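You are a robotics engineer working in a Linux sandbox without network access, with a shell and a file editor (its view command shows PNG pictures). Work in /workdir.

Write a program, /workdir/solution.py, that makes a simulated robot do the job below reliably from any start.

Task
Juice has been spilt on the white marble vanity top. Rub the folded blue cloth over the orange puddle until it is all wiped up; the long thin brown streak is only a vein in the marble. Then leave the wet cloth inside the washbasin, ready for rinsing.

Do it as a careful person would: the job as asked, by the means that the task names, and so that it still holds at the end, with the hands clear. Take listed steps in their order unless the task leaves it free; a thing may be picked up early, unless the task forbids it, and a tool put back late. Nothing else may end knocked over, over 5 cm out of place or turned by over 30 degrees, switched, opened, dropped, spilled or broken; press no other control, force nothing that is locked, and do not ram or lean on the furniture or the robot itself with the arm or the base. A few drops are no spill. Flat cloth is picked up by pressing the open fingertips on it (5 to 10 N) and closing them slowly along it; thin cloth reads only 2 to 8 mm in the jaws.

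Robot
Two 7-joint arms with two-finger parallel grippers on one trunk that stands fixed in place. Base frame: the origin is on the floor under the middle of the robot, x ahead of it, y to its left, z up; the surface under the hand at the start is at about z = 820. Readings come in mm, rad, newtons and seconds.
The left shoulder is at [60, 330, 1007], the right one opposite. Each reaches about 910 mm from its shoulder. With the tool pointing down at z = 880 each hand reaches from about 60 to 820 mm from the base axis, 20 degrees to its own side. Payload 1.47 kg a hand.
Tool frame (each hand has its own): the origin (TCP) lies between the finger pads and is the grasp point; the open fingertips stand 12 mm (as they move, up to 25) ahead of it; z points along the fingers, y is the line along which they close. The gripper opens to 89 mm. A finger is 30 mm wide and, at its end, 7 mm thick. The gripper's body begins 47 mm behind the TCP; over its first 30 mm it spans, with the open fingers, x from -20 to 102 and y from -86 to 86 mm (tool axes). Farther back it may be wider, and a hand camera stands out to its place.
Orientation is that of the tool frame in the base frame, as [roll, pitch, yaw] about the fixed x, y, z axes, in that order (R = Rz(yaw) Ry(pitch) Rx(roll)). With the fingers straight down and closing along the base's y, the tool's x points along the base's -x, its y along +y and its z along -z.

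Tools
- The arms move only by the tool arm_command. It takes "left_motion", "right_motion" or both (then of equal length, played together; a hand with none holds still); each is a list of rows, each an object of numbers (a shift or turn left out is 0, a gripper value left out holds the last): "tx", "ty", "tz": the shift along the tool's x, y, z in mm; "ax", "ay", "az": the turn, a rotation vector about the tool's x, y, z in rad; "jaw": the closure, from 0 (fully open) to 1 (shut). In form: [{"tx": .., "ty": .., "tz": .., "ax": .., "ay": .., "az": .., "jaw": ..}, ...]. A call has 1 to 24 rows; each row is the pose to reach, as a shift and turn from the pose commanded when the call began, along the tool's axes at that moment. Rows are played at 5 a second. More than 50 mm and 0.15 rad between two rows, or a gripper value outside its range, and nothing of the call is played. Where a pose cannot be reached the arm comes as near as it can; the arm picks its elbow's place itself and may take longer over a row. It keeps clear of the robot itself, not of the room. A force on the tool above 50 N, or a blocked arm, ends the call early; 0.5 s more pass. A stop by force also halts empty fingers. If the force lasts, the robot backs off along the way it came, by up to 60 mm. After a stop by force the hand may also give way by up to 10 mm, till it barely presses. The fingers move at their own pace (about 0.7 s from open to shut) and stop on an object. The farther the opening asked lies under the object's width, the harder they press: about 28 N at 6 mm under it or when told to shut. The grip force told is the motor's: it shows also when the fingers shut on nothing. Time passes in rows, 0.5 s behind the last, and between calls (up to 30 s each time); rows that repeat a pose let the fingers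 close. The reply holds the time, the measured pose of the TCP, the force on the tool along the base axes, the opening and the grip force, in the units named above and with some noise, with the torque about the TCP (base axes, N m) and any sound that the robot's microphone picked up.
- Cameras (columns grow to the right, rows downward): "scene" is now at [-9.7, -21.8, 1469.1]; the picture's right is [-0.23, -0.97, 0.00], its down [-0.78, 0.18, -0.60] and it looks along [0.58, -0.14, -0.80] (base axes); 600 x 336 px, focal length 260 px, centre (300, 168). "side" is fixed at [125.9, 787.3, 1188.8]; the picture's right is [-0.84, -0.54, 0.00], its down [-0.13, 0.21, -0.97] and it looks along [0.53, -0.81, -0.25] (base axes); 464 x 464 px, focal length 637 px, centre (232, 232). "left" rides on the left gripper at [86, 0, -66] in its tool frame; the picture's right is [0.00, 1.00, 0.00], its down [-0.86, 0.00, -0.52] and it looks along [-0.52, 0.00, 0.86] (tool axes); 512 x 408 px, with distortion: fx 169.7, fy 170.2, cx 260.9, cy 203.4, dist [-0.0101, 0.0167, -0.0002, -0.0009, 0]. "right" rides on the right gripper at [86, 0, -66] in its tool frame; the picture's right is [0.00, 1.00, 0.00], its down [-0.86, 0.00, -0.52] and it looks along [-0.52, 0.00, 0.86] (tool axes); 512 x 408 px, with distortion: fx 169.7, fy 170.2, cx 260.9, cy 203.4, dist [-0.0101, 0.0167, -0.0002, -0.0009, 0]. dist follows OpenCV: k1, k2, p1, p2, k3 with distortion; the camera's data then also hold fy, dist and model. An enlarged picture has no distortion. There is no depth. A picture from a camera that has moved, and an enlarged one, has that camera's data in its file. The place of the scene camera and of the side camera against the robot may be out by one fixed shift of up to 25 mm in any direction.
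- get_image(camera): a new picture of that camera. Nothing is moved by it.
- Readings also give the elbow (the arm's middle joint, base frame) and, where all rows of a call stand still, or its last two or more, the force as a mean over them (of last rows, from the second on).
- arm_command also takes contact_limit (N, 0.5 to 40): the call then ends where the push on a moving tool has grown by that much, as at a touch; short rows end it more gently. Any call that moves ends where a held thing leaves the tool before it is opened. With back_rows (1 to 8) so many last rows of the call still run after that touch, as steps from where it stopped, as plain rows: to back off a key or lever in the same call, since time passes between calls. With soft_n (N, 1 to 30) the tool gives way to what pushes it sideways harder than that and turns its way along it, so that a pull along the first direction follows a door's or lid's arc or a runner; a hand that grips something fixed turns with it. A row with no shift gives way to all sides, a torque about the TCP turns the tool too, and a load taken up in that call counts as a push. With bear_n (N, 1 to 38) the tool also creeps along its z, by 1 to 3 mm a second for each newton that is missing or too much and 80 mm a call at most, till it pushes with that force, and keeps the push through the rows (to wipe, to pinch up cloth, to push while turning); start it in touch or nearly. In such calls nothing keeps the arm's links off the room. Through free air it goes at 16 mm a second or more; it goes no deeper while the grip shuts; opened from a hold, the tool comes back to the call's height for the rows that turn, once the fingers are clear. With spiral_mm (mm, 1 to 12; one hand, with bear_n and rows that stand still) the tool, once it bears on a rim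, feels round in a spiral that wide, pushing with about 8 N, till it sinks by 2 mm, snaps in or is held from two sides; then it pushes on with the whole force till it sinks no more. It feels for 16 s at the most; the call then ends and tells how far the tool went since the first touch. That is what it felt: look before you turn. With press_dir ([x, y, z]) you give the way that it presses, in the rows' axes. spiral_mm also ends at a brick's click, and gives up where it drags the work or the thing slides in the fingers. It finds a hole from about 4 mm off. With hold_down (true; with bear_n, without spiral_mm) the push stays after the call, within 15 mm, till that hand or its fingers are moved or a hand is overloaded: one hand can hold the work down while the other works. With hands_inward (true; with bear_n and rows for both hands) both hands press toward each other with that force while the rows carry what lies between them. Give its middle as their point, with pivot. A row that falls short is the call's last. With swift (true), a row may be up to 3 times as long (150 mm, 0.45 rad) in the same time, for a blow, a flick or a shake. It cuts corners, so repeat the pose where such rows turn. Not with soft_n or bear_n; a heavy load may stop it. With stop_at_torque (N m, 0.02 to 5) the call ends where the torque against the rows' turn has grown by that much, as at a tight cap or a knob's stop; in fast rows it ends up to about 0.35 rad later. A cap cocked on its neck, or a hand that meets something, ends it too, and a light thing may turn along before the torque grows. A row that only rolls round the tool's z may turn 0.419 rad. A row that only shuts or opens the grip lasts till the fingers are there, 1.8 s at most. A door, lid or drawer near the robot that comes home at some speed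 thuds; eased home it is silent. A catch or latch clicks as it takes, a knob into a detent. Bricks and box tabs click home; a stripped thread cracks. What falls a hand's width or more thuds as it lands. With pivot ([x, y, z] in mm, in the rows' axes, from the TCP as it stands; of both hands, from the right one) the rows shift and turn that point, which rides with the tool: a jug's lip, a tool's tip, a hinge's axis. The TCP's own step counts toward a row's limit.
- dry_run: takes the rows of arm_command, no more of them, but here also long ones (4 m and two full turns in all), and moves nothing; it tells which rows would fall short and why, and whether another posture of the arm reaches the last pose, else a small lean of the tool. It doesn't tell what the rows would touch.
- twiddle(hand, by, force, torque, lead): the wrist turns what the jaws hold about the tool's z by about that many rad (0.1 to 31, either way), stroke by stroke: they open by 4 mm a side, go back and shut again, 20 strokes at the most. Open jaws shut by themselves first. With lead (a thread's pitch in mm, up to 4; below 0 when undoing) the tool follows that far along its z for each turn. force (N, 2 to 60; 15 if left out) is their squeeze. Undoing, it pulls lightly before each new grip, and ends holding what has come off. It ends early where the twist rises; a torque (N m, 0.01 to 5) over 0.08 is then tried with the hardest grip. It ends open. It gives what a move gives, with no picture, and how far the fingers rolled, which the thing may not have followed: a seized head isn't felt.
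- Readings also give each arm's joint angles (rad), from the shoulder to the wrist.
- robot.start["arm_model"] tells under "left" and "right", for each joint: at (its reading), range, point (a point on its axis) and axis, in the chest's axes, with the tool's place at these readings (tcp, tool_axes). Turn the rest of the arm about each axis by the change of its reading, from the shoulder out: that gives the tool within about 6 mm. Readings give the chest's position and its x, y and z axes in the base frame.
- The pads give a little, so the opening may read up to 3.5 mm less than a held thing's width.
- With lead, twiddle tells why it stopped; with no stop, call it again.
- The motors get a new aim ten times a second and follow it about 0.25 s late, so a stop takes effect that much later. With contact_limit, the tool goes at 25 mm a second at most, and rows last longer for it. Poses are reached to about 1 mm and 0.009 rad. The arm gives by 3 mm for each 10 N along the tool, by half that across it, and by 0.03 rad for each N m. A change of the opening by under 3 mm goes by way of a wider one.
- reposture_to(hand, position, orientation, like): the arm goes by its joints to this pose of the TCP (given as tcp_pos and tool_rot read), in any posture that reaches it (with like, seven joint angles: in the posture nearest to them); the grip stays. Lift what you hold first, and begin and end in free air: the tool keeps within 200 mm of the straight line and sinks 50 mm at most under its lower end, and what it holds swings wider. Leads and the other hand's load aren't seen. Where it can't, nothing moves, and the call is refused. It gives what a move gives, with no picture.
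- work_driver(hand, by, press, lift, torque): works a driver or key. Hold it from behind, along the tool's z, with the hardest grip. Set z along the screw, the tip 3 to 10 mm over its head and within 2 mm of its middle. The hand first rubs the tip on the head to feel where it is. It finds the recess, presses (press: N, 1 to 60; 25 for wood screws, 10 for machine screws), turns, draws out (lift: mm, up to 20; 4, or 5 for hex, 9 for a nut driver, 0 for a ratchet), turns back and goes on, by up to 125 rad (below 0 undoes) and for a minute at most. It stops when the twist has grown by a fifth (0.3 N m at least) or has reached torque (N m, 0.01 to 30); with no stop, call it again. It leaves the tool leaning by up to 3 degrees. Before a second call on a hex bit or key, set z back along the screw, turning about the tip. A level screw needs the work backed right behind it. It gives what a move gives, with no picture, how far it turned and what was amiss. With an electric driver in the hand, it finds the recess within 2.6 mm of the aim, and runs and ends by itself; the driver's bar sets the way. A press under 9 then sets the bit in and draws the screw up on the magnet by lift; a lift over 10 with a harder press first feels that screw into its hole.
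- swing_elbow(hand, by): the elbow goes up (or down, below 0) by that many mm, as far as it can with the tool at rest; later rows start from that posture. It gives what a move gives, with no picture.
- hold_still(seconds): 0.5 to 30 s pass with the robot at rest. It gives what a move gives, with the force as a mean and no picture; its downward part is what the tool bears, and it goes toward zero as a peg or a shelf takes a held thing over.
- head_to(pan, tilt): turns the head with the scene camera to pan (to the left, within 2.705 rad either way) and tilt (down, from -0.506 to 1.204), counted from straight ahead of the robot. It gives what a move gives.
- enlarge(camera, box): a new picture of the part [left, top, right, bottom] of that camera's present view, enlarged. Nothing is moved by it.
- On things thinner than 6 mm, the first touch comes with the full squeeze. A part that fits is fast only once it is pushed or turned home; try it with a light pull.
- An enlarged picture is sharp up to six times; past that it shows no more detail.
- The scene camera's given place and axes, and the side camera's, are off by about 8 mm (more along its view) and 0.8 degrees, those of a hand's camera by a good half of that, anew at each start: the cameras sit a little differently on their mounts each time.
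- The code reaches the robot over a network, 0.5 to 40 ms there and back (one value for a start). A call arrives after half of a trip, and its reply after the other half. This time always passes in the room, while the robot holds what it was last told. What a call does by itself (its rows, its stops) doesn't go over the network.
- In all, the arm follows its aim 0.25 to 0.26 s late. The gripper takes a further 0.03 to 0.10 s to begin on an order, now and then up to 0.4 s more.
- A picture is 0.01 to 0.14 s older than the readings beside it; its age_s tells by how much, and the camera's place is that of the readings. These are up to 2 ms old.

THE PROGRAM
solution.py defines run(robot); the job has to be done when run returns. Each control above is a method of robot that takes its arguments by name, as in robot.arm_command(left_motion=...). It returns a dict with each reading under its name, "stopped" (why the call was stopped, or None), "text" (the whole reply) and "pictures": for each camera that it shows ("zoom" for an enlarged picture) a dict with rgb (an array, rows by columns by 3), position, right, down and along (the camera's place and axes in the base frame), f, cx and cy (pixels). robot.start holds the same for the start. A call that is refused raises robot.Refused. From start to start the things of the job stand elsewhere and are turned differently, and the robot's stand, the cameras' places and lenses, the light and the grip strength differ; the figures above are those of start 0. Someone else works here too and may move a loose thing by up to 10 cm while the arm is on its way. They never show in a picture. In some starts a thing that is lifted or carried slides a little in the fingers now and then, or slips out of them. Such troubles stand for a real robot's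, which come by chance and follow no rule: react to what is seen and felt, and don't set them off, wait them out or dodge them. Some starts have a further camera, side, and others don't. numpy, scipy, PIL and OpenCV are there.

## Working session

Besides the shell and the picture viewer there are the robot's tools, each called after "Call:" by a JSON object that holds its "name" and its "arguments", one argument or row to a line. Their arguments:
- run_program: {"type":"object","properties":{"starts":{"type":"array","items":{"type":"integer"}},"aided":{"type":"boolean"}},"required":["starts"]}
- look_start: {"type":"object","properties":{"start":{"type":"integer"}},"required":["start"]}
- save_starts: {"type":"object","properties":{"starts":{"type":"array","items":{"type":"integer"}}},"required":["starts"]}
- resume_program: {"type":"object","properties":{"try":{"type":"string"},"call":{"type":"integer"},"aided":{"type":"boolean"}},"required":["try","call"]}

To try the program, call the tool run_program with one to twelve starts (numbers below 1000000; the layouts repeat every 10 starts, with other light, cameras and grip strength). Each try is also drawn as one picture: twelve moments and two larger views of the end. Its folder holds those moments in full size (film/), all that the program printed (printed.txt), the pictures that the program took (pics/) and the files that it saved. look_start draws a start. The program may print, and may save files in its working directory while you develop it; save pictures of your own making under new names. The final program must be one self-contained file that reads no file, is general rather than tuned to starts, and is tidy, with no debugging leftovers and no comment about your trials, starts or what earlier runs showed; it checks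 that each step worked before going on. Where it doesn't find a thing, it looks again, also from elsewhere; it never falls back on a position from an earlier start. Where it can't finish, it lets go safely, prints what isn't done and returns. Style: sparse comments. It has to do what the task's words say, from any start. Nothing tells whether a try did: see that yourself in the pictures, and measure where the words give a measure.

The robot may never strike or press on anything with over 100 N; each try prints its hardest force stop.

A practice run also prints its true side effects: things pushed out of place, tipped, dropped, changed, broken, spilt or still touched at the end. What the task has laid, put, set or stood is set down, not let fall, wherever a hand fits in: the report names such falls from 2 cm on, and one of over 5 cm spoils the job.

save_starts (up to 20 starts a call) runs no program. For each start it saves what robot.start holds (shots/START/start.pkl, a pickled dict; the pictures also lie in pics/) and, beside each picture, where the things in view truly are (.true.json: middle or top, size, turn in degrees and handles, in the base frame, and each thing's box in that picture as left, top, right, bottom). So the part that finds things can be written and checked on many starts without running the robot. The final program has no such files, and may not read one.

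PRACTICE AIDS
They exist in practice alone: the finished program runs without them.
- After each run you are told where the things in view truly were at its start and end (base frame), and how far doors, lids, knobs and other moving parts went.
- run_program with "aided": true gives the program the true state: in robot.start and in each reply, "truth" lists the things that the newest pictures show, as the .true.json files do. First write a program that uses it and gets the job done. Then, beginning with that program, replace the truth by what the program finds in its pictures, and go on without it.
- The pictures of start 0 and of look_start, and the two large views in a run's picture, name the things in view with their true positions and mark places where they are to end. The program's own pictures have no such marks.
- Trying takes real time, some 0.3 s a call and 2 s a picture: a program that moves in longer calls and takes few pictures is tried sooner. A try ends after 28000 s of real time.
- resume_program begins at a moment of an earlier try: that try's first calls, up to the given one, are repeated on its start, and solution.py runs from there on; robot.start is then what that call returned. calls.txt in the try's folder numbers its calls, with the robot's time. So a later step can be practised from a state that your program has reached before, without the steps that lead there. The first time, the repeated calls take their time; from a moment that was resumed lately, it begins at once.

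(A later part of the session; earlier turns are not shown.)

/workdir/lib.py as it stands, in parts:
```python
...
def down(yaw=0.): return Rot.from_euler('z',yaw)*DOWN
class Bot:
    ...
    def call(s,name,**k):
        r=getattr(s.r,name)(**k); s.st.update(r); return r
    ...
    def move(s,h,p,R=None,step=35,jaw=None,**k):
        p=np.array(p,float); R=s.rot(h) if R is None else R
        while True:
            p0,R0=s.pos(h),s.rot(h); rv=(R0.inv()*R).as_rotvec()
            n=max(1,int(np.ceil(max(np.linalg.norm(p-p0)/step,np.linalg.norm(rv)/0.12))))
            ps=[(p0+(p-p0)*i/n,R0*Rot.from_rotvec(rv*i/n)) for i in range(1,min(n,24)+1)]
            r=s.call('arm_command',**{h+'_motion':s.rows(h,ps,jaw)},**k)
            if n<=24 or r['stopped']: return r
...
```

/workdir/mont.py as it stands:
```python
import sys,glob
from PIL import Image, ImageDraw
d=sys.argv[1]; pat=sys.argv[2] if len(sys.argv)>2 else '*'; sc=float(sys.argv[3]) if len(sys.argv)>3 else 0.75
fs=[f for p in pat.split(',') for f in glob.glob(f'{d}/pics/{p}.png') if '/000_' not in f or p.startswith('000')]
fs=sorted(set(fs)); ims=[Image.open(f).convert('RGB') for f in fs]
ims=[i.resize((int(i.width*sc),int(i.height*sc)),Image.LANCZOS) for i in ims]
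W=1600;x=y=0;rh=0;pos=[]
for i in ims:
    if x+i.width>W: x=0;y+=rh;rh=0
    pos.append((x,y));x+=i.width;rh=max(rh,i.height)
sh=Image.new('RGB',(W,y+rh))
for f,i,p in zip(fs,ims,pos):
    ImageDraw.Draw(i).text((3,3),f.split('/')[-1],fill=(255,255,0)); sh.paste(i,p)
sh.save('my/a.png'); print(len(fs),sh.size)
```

Call:
{"name": "run_program", "arguments": {
  "starts": [0],
  "aided": true
}}

```text
start 0: the program ran to its end; ended at 38 s after 27 calls; force stops 0; side effects: blue cloth is still touched; picture: runs/003_start0/film.png
truly, at the start (base frame, mm): microfibre cloth middle [695.0, 254.0, 827.0]; basin bowl top [740.0, -190.0, 838.0], turned -90.0 degrees; nail brush middle [500.0, 611.0, 837.0], turned -90.0 degrees; middle vanity drawer middle [417.0, 260.0, 733.0], slid to 0.0 (shut 0.0, open 300.0); right vanity drawer middle [416.0, -279.0, 732.0], slid to 0.0 (shut 0.0, open 300.0)
truly, at the end (base frame, mm): microfibre cloth middle [622.0, 256.0, 967.0]; basin bowl top [740.0, -190.0, 838.0], turned -90.0 degrees; middle vanity drawer middle [417.0, 260.0, 733.0], slid to 0.0 (shut 0.0, open 300.0); right vanity drawer middle [416.0, -279.0, 732.0], slid to 0.0 (shut 0.0, open 300.0)
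truly, parts that move: middle vanity drawer slides from 0 (shut) to 300 (open) mm: 0 at the start, 0 to 0 on the way, 0 at the end; right vanity drawer slides from 0 (shut) to 300 (open) mm: 0 at the start, 0 to 0 on the way, 0 at the end; door lever turns from 0 (shut) to 35 (open) degrees: -0 at the start, -0 to -0 on the way, -0 at the end
left_elbow: [276.4, 180.5, 1148.7]
right_tcp_pos: [350.6, -329.0, 1081.5]
right_tool_rot: [3.141, 0.0, -3.142]
right_force: [0.3, -0.3, 0.1]
right_mean force: [-0.06, 0.05, 0.03]
right_moment: [-0.01, -0.01, -0.01]
right_finger_gap: 88.6
right_grasp_force: 0.1
right_joint angles: [0.759, -0.761, -0.489, 2.258, -0.33, 1.583, -2.752]
right_elbow: [-43.3, -462.8, 1248.4]
left joints allow a turn about the tool's z of: [6.283, -0.349]
chest position: [-0.1, -0.0, 1007.1]
chest axes: [[1.0, 0.0, 0.0002], [0.0, 1.0, 0.0001], [-0.0002, -0.0001, 1.0]]
head pan, tilt: [0.148, 0.852]
lift 22.4 [691.9, 253.3, 888.9] [3.14, -0.003, -3.136] F [0.1, 1.1, -0.5] gap 17.8 26.7 stop None {'centre': [694.0, 252.0, 854.0], 'corners': [[765.0, 185.0, 831.0], [773.0, 320.0, 828.0], [612.0, 311.0, 822.0], [623.0, 193.0, 839.0]], 'top_z': 900.0}
lift 24.3 [691.3, 253.2, 988.3] [3.14, -0.002, 3.14] F [0.1, 0.0, -0.8] gap 17.8 26.3 stop None {'centre': [693.0, 252.0, 948.0], 'corners': [[765.0, 196.0, 917.0], [758.0, 309.0, 904.0], [616.0, 303.0, 911.0], [624.0, 204.0, 920.0]], 'top_z': 999.0}
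over 26.9 [469.5, 154.6, 989.3] [3.14, -0.002, 3.142] F [0.4, 1.1, 0.2] gap 17.8 26.8 stop None {'centre': [472.0, 155.0, 949.0], 'corners': [[546.0, 101.0, 917.0], [535.0, 213.0, 906.0], [395.0, 208.0, 914.0], [404.0, 104.0, 920.0]], 'top_z': 1000.0}
touch 30.6 [471.4, 151.5, 864.6] [3.14, 0.0, 3.14] F [0.3, -1.4, 3.7] gap 17.8 27.1 stop stopped in row 6 (left hand): the force on the tool changed by as much as was asked; the commanded pose now lies on the row's line, as far along as the tool got {'centre': [475.0, 155.0, 840.0], 'corners': [[544.0, 96.0, 822.0], [536.0, 220.0, 825.0], [398.0, 215.0, 829.0], [401.0, 96.0, 822.0]], 'top_z': 878.0}
slide 33.6 [470.6, 155.5, 861.1] [3.135, 0.002, -3.14] F [1.2, 2.5, 7.9] gap 17.8 26.4 stop None {'centre': [473.0, 160.0, 838.0], 'corners': [[546.0, 105.0, 832.0], [538.0, 219.0, 832.0], [396.0, 224.0, 826.0], [400.0, 101.0, 822.0]], 'top_z': 875.0}
lift 35.7 [468.9, 153.6, 1008.2] [-3.14, 0.002, -3.141] F [0.3, 0.1, 0.0] gap 17.8 26.0 stop None {'centre': [472.0, 154.0, 968.0], 'corners': [[546.0, 102.0, 937.0], [541.0, 202.0, 948.0], [394.0, 210.0, 936.0], [405.0, 98.0, 943.0]], 'top_z': 1019.0}
away 38.0 [619.4, 255.0, 1007.8] [-3.14, 0.002, -3.141] F [-0.2, 0.4, 0.1] gap 17.8 26.2 stop None {'centre': [622.0, 255.0, 967.0], 'corners': [[695.0, 203.0, 936.0], [691.0, 304.0, 948.0], [545.0, 312.0, 935.0], [555.0, 201.0, 941.0]], 'top_z': 1018.0}
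```

```bash
cd /workdir; grep -E '^(above|touch|bear|pinch)' runs/003_start0/printed.txt | cut -c1-330; cat runs/003_start0/calls.txt | tr '\n' ';'; python mont.py runs/003_start0
```

```text
above 5.2 [688.1, 255.4, 899.9] [3.14, 0.0, -3.141] F [-1.0, 0.5, 0.6] gap 88.6 0.1 stop None {'centre': [695.0, 254.0, 827.0], 'corners': [[786.0, 165.0, 829.0], [787.0, 348.0, 830.0], [599.0, 346.0, 822.0], [608.0, 161.0, 822.0]], 'top_z': 844.0}
touch 8.4 [692.5, 253.5, 842.5] [3.141, 0.003, 3.14] F [-0.3, 0.1, 3.2] gap 89.3 0.8 stop stopped in row 14 (left hand): the force on the tool changed by as much as was asked; the commanded pose now lies on the row's line, as far along as the tool got {'centre': [696.0, 255.0, 827.0], 'corners': [[786.0, 166.0, 830.0], [788.0, 3
bear 10.1 [692.5, 253.8, 840.8] [3.142, 0.007, 3.14] F [-1.4, 0.0, 8.3] gap 89.3 0.6 stop None {'centre': [696.0, 255.0, 827.0], 'corners': [[786.0, 166.0, 830.0], [788.0, 348.0, 830.0], [600.0, 346.0, 822.0], [610.0, 161.0, 822.0]], 'top_z': 845.0}
pinch 21.0 [693.2, 253.4, 854.2] [3.14, 0.003, -3.137] F [0.5, 0.0, 7.9] gap 18.4 27.5 stop None {'centre': [696.0, 253.0, 833.0], 'corners': [[773.0, 181.0, 830.0], [774.0, 331.0, 830.0], [613.0, 329.0, 822.0], [618.0, 186.0, 822.0]], 'top_z': 866.0}
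touch 30.6 [471.4, 151.5, 864.6] [3.14, 0.0, 3.14] F [0.3, -1.4, 3.7] gap 17.8 27.1 stop stopped in row 6 (left hand): the force on the tool changed by as much as was asked; the commanded pose now lies on the row's line, as far along as the tool got {'centre': [475.0, 155.0, 840.0], 'corners': [[544.0, 96.0, 822.0], [536.0, 220.
1 1.3 s head_to;2 3.2 s arm_command;3 5.2 s arm_command;4 8.4 s arm_command;5 10.1 s arm_command;6 21.0 s arm_command;7 21.0 s enlarge;8 21.1 s get_image;9 22.4 s arm_command;10 22.4 s enlarge;11 22.4 s get_image;12 24.3 s arm_command;13 24.3 s get_image;14 24.4 s get_image;15 24.4 s get_image;16 26.9 s arm_command;17 26.9 s get_image;18 29.0 s arm_command;19 30.6 s arm_command;20 30.6 s get_image;21 33.6 s arm_command;22 33.6 s get_image;23 35.7 s arm_command;24 38.0 s arm_command;25 38.0 s get_image;26 38.0 s get_image;27 38.0 s get_image;13 (1600, 1296)
```

View /workdir/my/a.png

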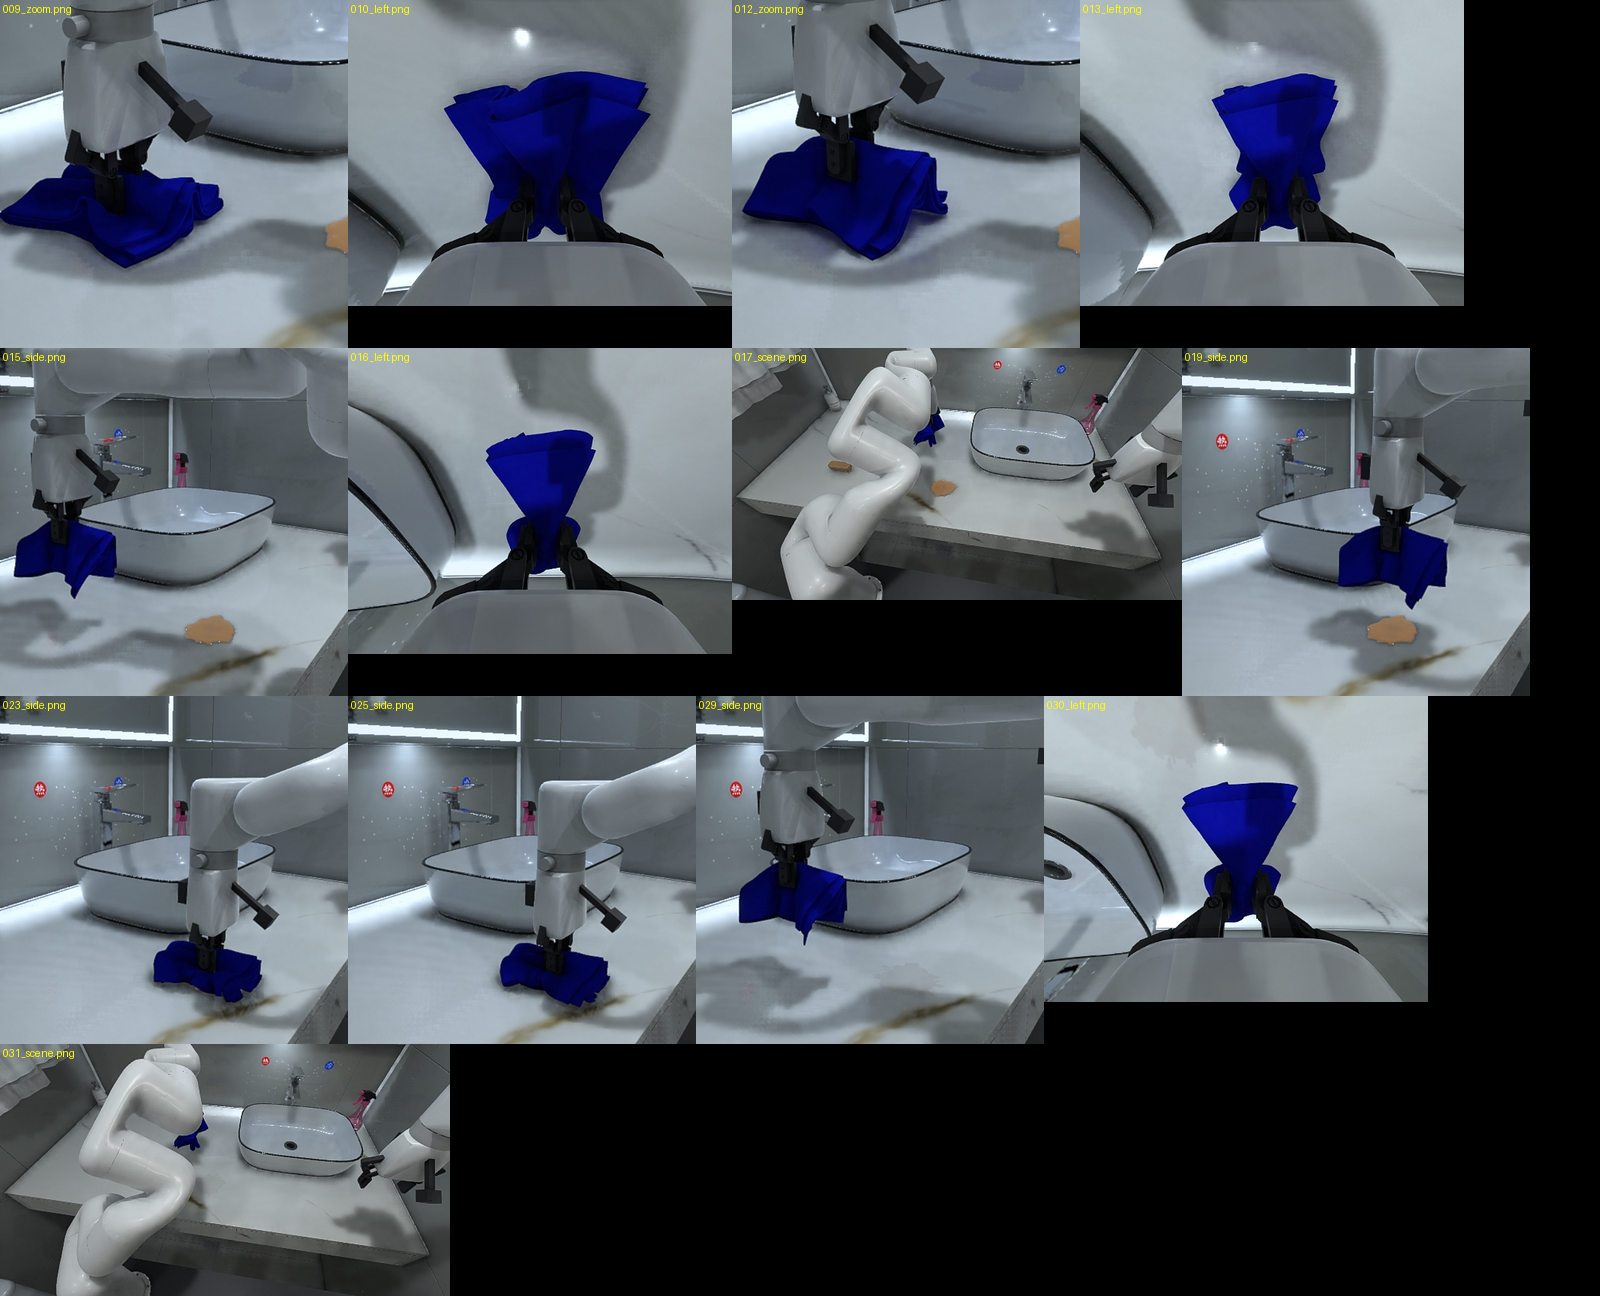

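```bash
cd /workdir; python - <<'E'
import pickle
for i in range(20):
    s=pickle.load(open(f'shots/{i}/start.pkl','rb'))
    print(i,s['left_joint angles'],s['left_elbow'],s['right_joint angles'],s['right_elbow'])
E
cat > exp.py <<'E'
def run(robot):
    b=Bot(robot); h='left'
    print(robot.start['text'])
    b.call('enlarge',camera='side',box=[200,310,350,420])
    b.call('enlarge',camera='left',box=[100,0,260,130])
    b.move('right',[400,-50,1080],down(0.5))
    b.call('get_image',camera='right')
    b.move('right',[370,20,1000],down(0.7))
    r=b.call('get_image',camera='right')
    import geo_none
E
sed -i '/geo_none/d' exp.py
cat >> exp.py <<'E'
    p=r['pictures']['right']; d=np.array([470,153,820])-p['position']
    u=p['cx']+p['f']*d@p['right']/(d@p['along']); v=p['cy']+p['f']*d@p['down']/(d@p['along'])
    b.call('enlarge',camera='right',box=[int(u-80),int(v-64),int(u+80),int(v+64)])
    b.move('right',[600,-190,1120],down(0.))
    b.call('get_image',camera='right')
    b.call('hold_still',seconds=3)
    b.call('enlarge',camera='side',box=[200,310,350,420])
E
cat lib.py exp.py > solution.py
```

```text
0 [-1.803, -0.475, 1.485, 1.805, 0.482, 1.401, 2.724] [141.5, 214.5, 1269.8] [0.956, -0.34, -0.29, 1.96, -0.094, 1.51, -2.452] [42.1, -379.8, 1300.4]
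1 [0.632, -0.428, -0.269, 2.1, -0.112, 1.456, -2.742] [7.7, 386.8, 1295.6] [1.127, -0.475, -0.433, 1.991, -0.194, 1.587, -2.407] [42.6, -421.6, 1291.0]
2 [1.056, -0.55, -0.393, 2.046, -0.202, 1.609, -2.435] [21.6, 437.1, 1280.8] [0.796, -0.288, -0.141, 2.044, -0.04, 1.382, -2.475] [46.0, -359.9, 1303.3]
3 [1.246, -0.363, -0.73, 2.145, -0.251, 1.279, -2.519] [72.5, 403.6, 1294.6] [0.963, -0.332, -0.291, 1.936, -0.094, 1.525, -2.45] [46.0, -380.7, 1301.5]
4 [0.634, -0.403, -0.26, 2.042, -0.101, 1.492, -2.74] [13.2, 381.8, 1296.6] [1.428, -0.466, -0.859, 2.124, -0.356, 1.349, -2.435] [86.8, -435.0, 1282.3]
5 [1.489, -0.586, -0.855, 2.063, -0.433, 1.496, -2.382] [88.9, 465.5, 1266.3] [1.438, -0.297, -0.846, 1.951, -0.223, 1.395, -2.487] [92.6, -387.3, 1298.7]
6 [1.045, -0.41, -0.368, 1.974, -0.145, 1.553, -2.435] [39.4, 401.0, 1297.8] [1.442, -0.508, -0.855, 2.105, -0.382, 1.4, -2.417] [84.3, -447.2, 1278.9]
7 [1.203, -0.496, -0.696, 2.157, -0.316, 1.386, -2.515] [50.4, 441.5, 1283.8] [1.415, -0.503, -0.859, 2.166, -0.384, 1.337, -2.426] [81.6, -446.4, 1281.1]
8 [1.065, -0.585, -0.41, 2.122, -0.222, 1.566, -2.423] [19.4, 445.9, 1275.2] [1.021, -0.433, -0.361, 2.061, -0.15, 1.489, -2.438] [37.6, -407.4, 1293.8]
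9 [0.911, -0.337, -0.253, 1.957, -0.084, 1.513, -2.464] [41.4, 376.6, 1297.3] [1.388, -0.604, -0.831, 2.192, -0.442, 1.401, -2.407] [72.9, -470.9, 1268.9]
10 [0.679, -0.316, -0.262, 2.108, -0.082, 1.339, -2.693] [33.9, 367.3, 1298.0] [1.442, -0.414, -0.88, 2.128, -0.328, 1.302, -2.445] [89.4, -420.6, 1288.9]
11 [0.763, -0.494, -0.194, 2.077, -0.091, 1.55, -2.548] [2.4, 403.3, 1292.0] [0.988, -0.377, -0.323, 2.007, -0.117, 1.494, -2.445] [39.4, -390.4, 1297.6]
12 [1.068, -0.524, -0.407, 2.094, -0.199, 1.536, -2.423] [27.7, 430.2, 1284.8] [1.044, -0.407, -0.374, 2.059, -0.145, 1.464, -2.428] [43.3, -403.3, 1295.3]
13 [1.052, -0.283, -0.55, 2.056, -0.152, 1.332, -2.585] [66.7, 378.6, 1300.8] [1.07, -0.199, -0.538, 1.951, -0.105, 1.365, -2.581] [78.6, -353.2, 1302.6]
14 [1.091, -0.564, -0.428, 2.131, -0.223, 1.534, -2.41] [23.3, 441.5, 1279.2] [1.449, -0.382, -0.848, 1.99, -0.288, 1.419, -2.459] [90.9, -408.8, 1290.8]
15 [1.063, -0.571, -0.405, 2.101, -0.215, 1.574, -2.426] [19.1, 440.3, 1280.0] [1.117, -0.527, -0.438, 2.087, -0.215, 1.539, -2.403] [32.0, -436.0, 1283.3]
16 [1.061, -0.527, -0.398, 2.053, -0.195, 1.581, -2.429] [25.5, 431.9, 1287.0] [1.093, -0.426, -0.403, 1.965, -0.164, 1.573, -2.419] [43.6, -407.1, 1291.4]
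17 [1.063, -0.471, -0.393, 2.033, -0.175, 1.548, -2.428] [34.3, 418.2, 1290.5] [1.108, -0.452, -0.417, 1.984, -0.178, 1.574, -2.414] [40.4, -416.6, 1293.8]
18 [1.229, -0.604, -0.836, 2.22, -0.443, 1.375, -2.56] [52.5, 474.4, 1267.8] [0.745, -0.23, -0.072, 1.979, -0.016, 1.393, -2.463] [51.4, -344.7, 1302.3]
19 [0.689, -0.257, -0.248, 2.122, -0.065, 1.269, -2.674] [48.8, 353.6, 1304.5] [1.363, -0.646, -0.82, 2.227, -0.463, 1.407, -2.405] [67.0, -483.5, 1264.7]
```

Call:
{"name": "resume_program", "arguments": {
  "try": "runs/003_start0",
  "call": 24,
  "aided": true
}}

```text
start 0: the program ran to its end; ended at 48 s after 11 calls; force stops 0; side effects: blue cloth is still touched; picture: runs/004_start0/film.png
truly, at the start (base frame, mm): microfibre cloth middle [695.0, 254.0, 827.0]; basin bowl top [740.0, -190.0, 838.0], turned -90.0 degrees; nail brush middle [500.0, 611.0, 837.0], turned -90.0 degrees; middle vanity drawer middle [417.0, 260.0, 733.0], slid to 0.0 (shut 0.0, open 300.0); right vanity drawer middle [416.0, -279.0, 732.0], slid to 0.0 (shut 0.0, open 300.0)
truly, at the end (base frame, mm): microfibre cloth middle [622.0, 255.0, 968.0]; basin bowl top [740.0, -190.0, 838.0], turned -90.0 degrees; middle vanity drawer middle [417.0, 260.0, 733.0], slid to 0.0 (shut 0.0, open 300.0); tap lever middle [950.0, -172.0, 1093.0], turned to -0.0 degrees (shut 0.0, open 24.0); tap temperature collar middle [982.0, -172.0, 1068.0], turned to -0.0 degrees (shut -45.0, open 45.0); nail brush middle [500.0, 611.0, 837.0], turned -90.0 degrees; right vanity drawer middle [416.0, -279.0, 732.0], slid to 0.0 (shut 0.0, open 300.0)
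truly, parts that move: middle vanity drawer slides from 0 (shut) to 300 (open) mm: 0 at the start, 0 to 0 on the way, 0 at the end; right vanity drawer slides from 0 (shut) to 300 (open) mm: 0 at the start, 0 to 0 on the way, 0 at the end; door lever turns from 0 (shut) to 35 (open) degrees: -0 at the start, -0 to -0 on the way, -0 at the end; tap lever turns from 0 (shut) to 24 (open) degrees: -0 at the start, -0 to -0 on the way, -0 at the end; tap temperature collar turns from -45 (shut) to 45 (open) degrees: -0 at the start, -0 to -0 on the way, -0 at the end
clock: 38.0
left_tcp_pos: [619.4, 255.0, 1007.9]
left_tool_rot: [-3.14, 0.002, -3.141]
left_force: [0.5, -0.8, -1.1]
left_moment: [-0.08, 0.03, 0.04]
left_finger_gap: 18.0
left_grasp_force: 26.4
left_joint angles: [-2.063, -0.745, 1.738, 1.494, 0.735, 1.513, 2.826]
left_elbow: [203.0, 173.0, 1213.8]
right_tcp_pos: [350.9, -328.9, 1081.4]
right_tool_rot: [3.142, 0.0, 3.141]
right_force: [-1.0, 0.1, -0.4]
right_moment: [0.01, 0.0, 0.03]
right_finger_gap: 88.6
right_grasp_force: 0.0
right_joint angles: [0.759, -0.761, -0.489, 2.258, -0.33, 1.583, -2.752]
right_elbow: [-44.3, -463.2, 1252.2]
left joints allow a turn about the tool's z of: [6.283, -0.349]
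chest position: [-0.0, 0.2, 1007.1]
chest axes: [[1.0, 0.0, 0.0], [0.0, 1.0, 0.0], [0.0, 0.0, 1.0]]
head pan, tilt: [0.148, 0.852]
```

```bash
cd /workdir; python mont.py runs/004_start0 '*' 1
```

```text
7 (1600, 1338)
```

View /workdir/my/a.png

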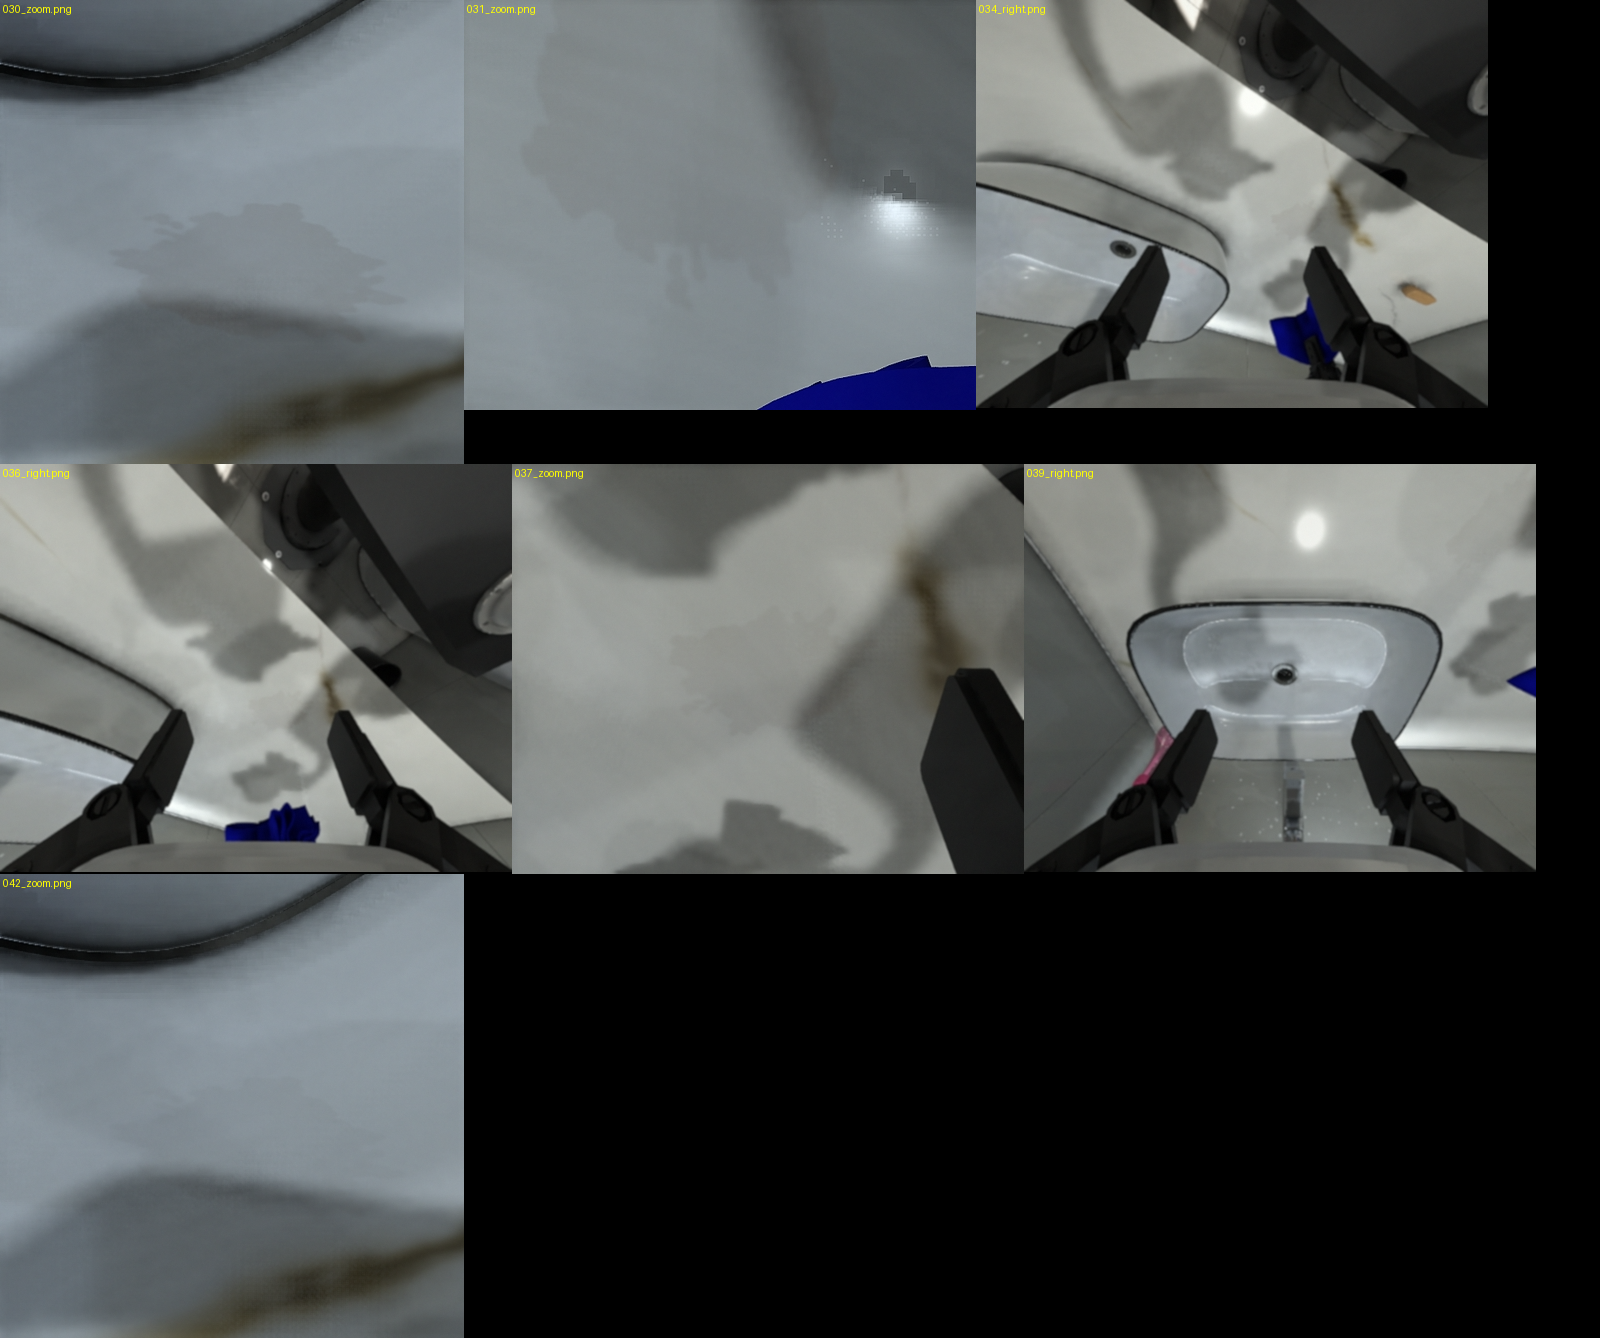

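```bash
cd /workdir; cat > rimfit.py <<'E'
import pickle,json,numpy as np,cv2
from scipy.optimize import least_squares
from scipy import ndimage as ndi
from PIL import Image
def load(f):
    p=json.load(open(f+'.json'))
    for k in ['position','right','down','along']: p[k]=np.array(p[k])
    p['rgb']=np.array(Image.open(f+'.png').convert('RGB')); return p
def proj(p,P):
    d=np.asarray(P,float).reshape(-1,3)-p['position']
    c=np.c_[d@p['right'],d@p['down'],d@p['along']]
    K=np.array([[p['f'],0,p['cx']],[0,p.get('fy',p['f']),p['cy']],[0,0,1]])
    return cv2.projectPoints(c,np.zeros(3),np.zeros(3),K,np.array(p.get('dist',[0]*5),float))[0][:,0]
def rim(q):
    x,y,z,a,b,n=q; t=np.linspace(0,2*np.pi,400)
    r=(abs(np.cos(t)/a)**n+abs(np.sin(t)/b)**n)**(-1/n)
    return np.c_[x+r*np.cos(t),y+r*np.sin(t),np.full_like(t,z)]
if __name__=='__main__':
    ps=[load('runs/004_start0/pics/039_right'),load('runs/004_start0/pics/034_right'),load('runs/004_start0/pics/036_right'),load('shots/0/pics/000_right'),load('runs/002_start0/pics/008_zoom'),load('runs/003_start0/pics/029_side')]
    dts=[]
    for p in ps:
        g=cv2.cvtColor(p['rgb'],cv2.COLOR_RGB2GRAY).astype(np.float32)
        cl=cv2.morphologyEx(g,cv2.MORPH_CLOSE,np.ones((9,9)))
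        m=(g<0.7*cl)&(cl>70)
        dts.append(ndi.distance_transform_edt(~m)-ndi.distance_transform_edt(m)+2)
    def res(q,k=4):
        out=[]
        for p,dt in zip(ps[:k],dts):
            uv=proj(p,rim(q)); out.append(ndi.map_coordinates(dt,uv[:,::-1].T,order=1,mode='nearest'))
        return np.concatenate(out)
    q=np.array([740,-190,940,185,245,5.])
    for fs in (6,3,1.5): q=least_squares(res,q,loss='cauchy',f_scale=fs,diff_step=1e-3).x
    print(q)
    sh=np.zeros((940,1700,3),np.uint8)
    for i,p in enumerate(ps):
        im=p['rgb'].copy()
        for u,v in proj(p,rim(q))[::4]: cv2.circle(im,(int(u),int(v)),1,(255,0,0),-1)
        u,v=proj(p,[740,-190,838])[0]; cv2.circle(im,(int(u),int(v)),2,(0,255,0),-1)
        if i==5:
          for x in range(800,1000,40):
            for z in range(980,1120,20):
                u,v=proj(p,[x,-172,z])[0]; cv2.circle(im,(int(u),int(v)),1,(255,255,0),-1)
        sh[(i//3)*470:,(i%3)*550:][:im.shape[0],:min(550,im.shape[1])]=im[:,:550]
    Image.fromarray(sh).save('my/a.png')
    from geo import ray
    p=load('runs/003_start0/pics/023_side')
    for uv in [(196,165),(196,175),(185,112),(140,170)]:
        d=ray(p,uv)[0]; print(uv,p['position']+d*(-172-p['position'][1])/d[1])
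E
python rimfit.py
```

```text
[ 741.78432934 -189.15677941  944.63210671  184.37127355  251.66906825
    4.06353979]
(196, 165) [ 829.50064329 -172.         1015.65307778]
(196, 175) [ 829.8278033  -172.          996.72857695]
(185, 112) [ 853.05282931 -172.         1112.57859312]
(140, 170) [ 968.05671205 -172.          994.62074723]/workdir/rimfit.py:16: RuntimeWarning: divide by zero encountered in power
  r=(abs(np.cos(t)/a)**n+abs(np.sin(t)/b)**n)**(-1/n)
/workdir/rimfit.py:17: RuntimeWarning: invalid value encountered in multiply
  return np.c_[x+r*np.cos(t),y+r*np.sin(t),np.full_like(t,z)]
```

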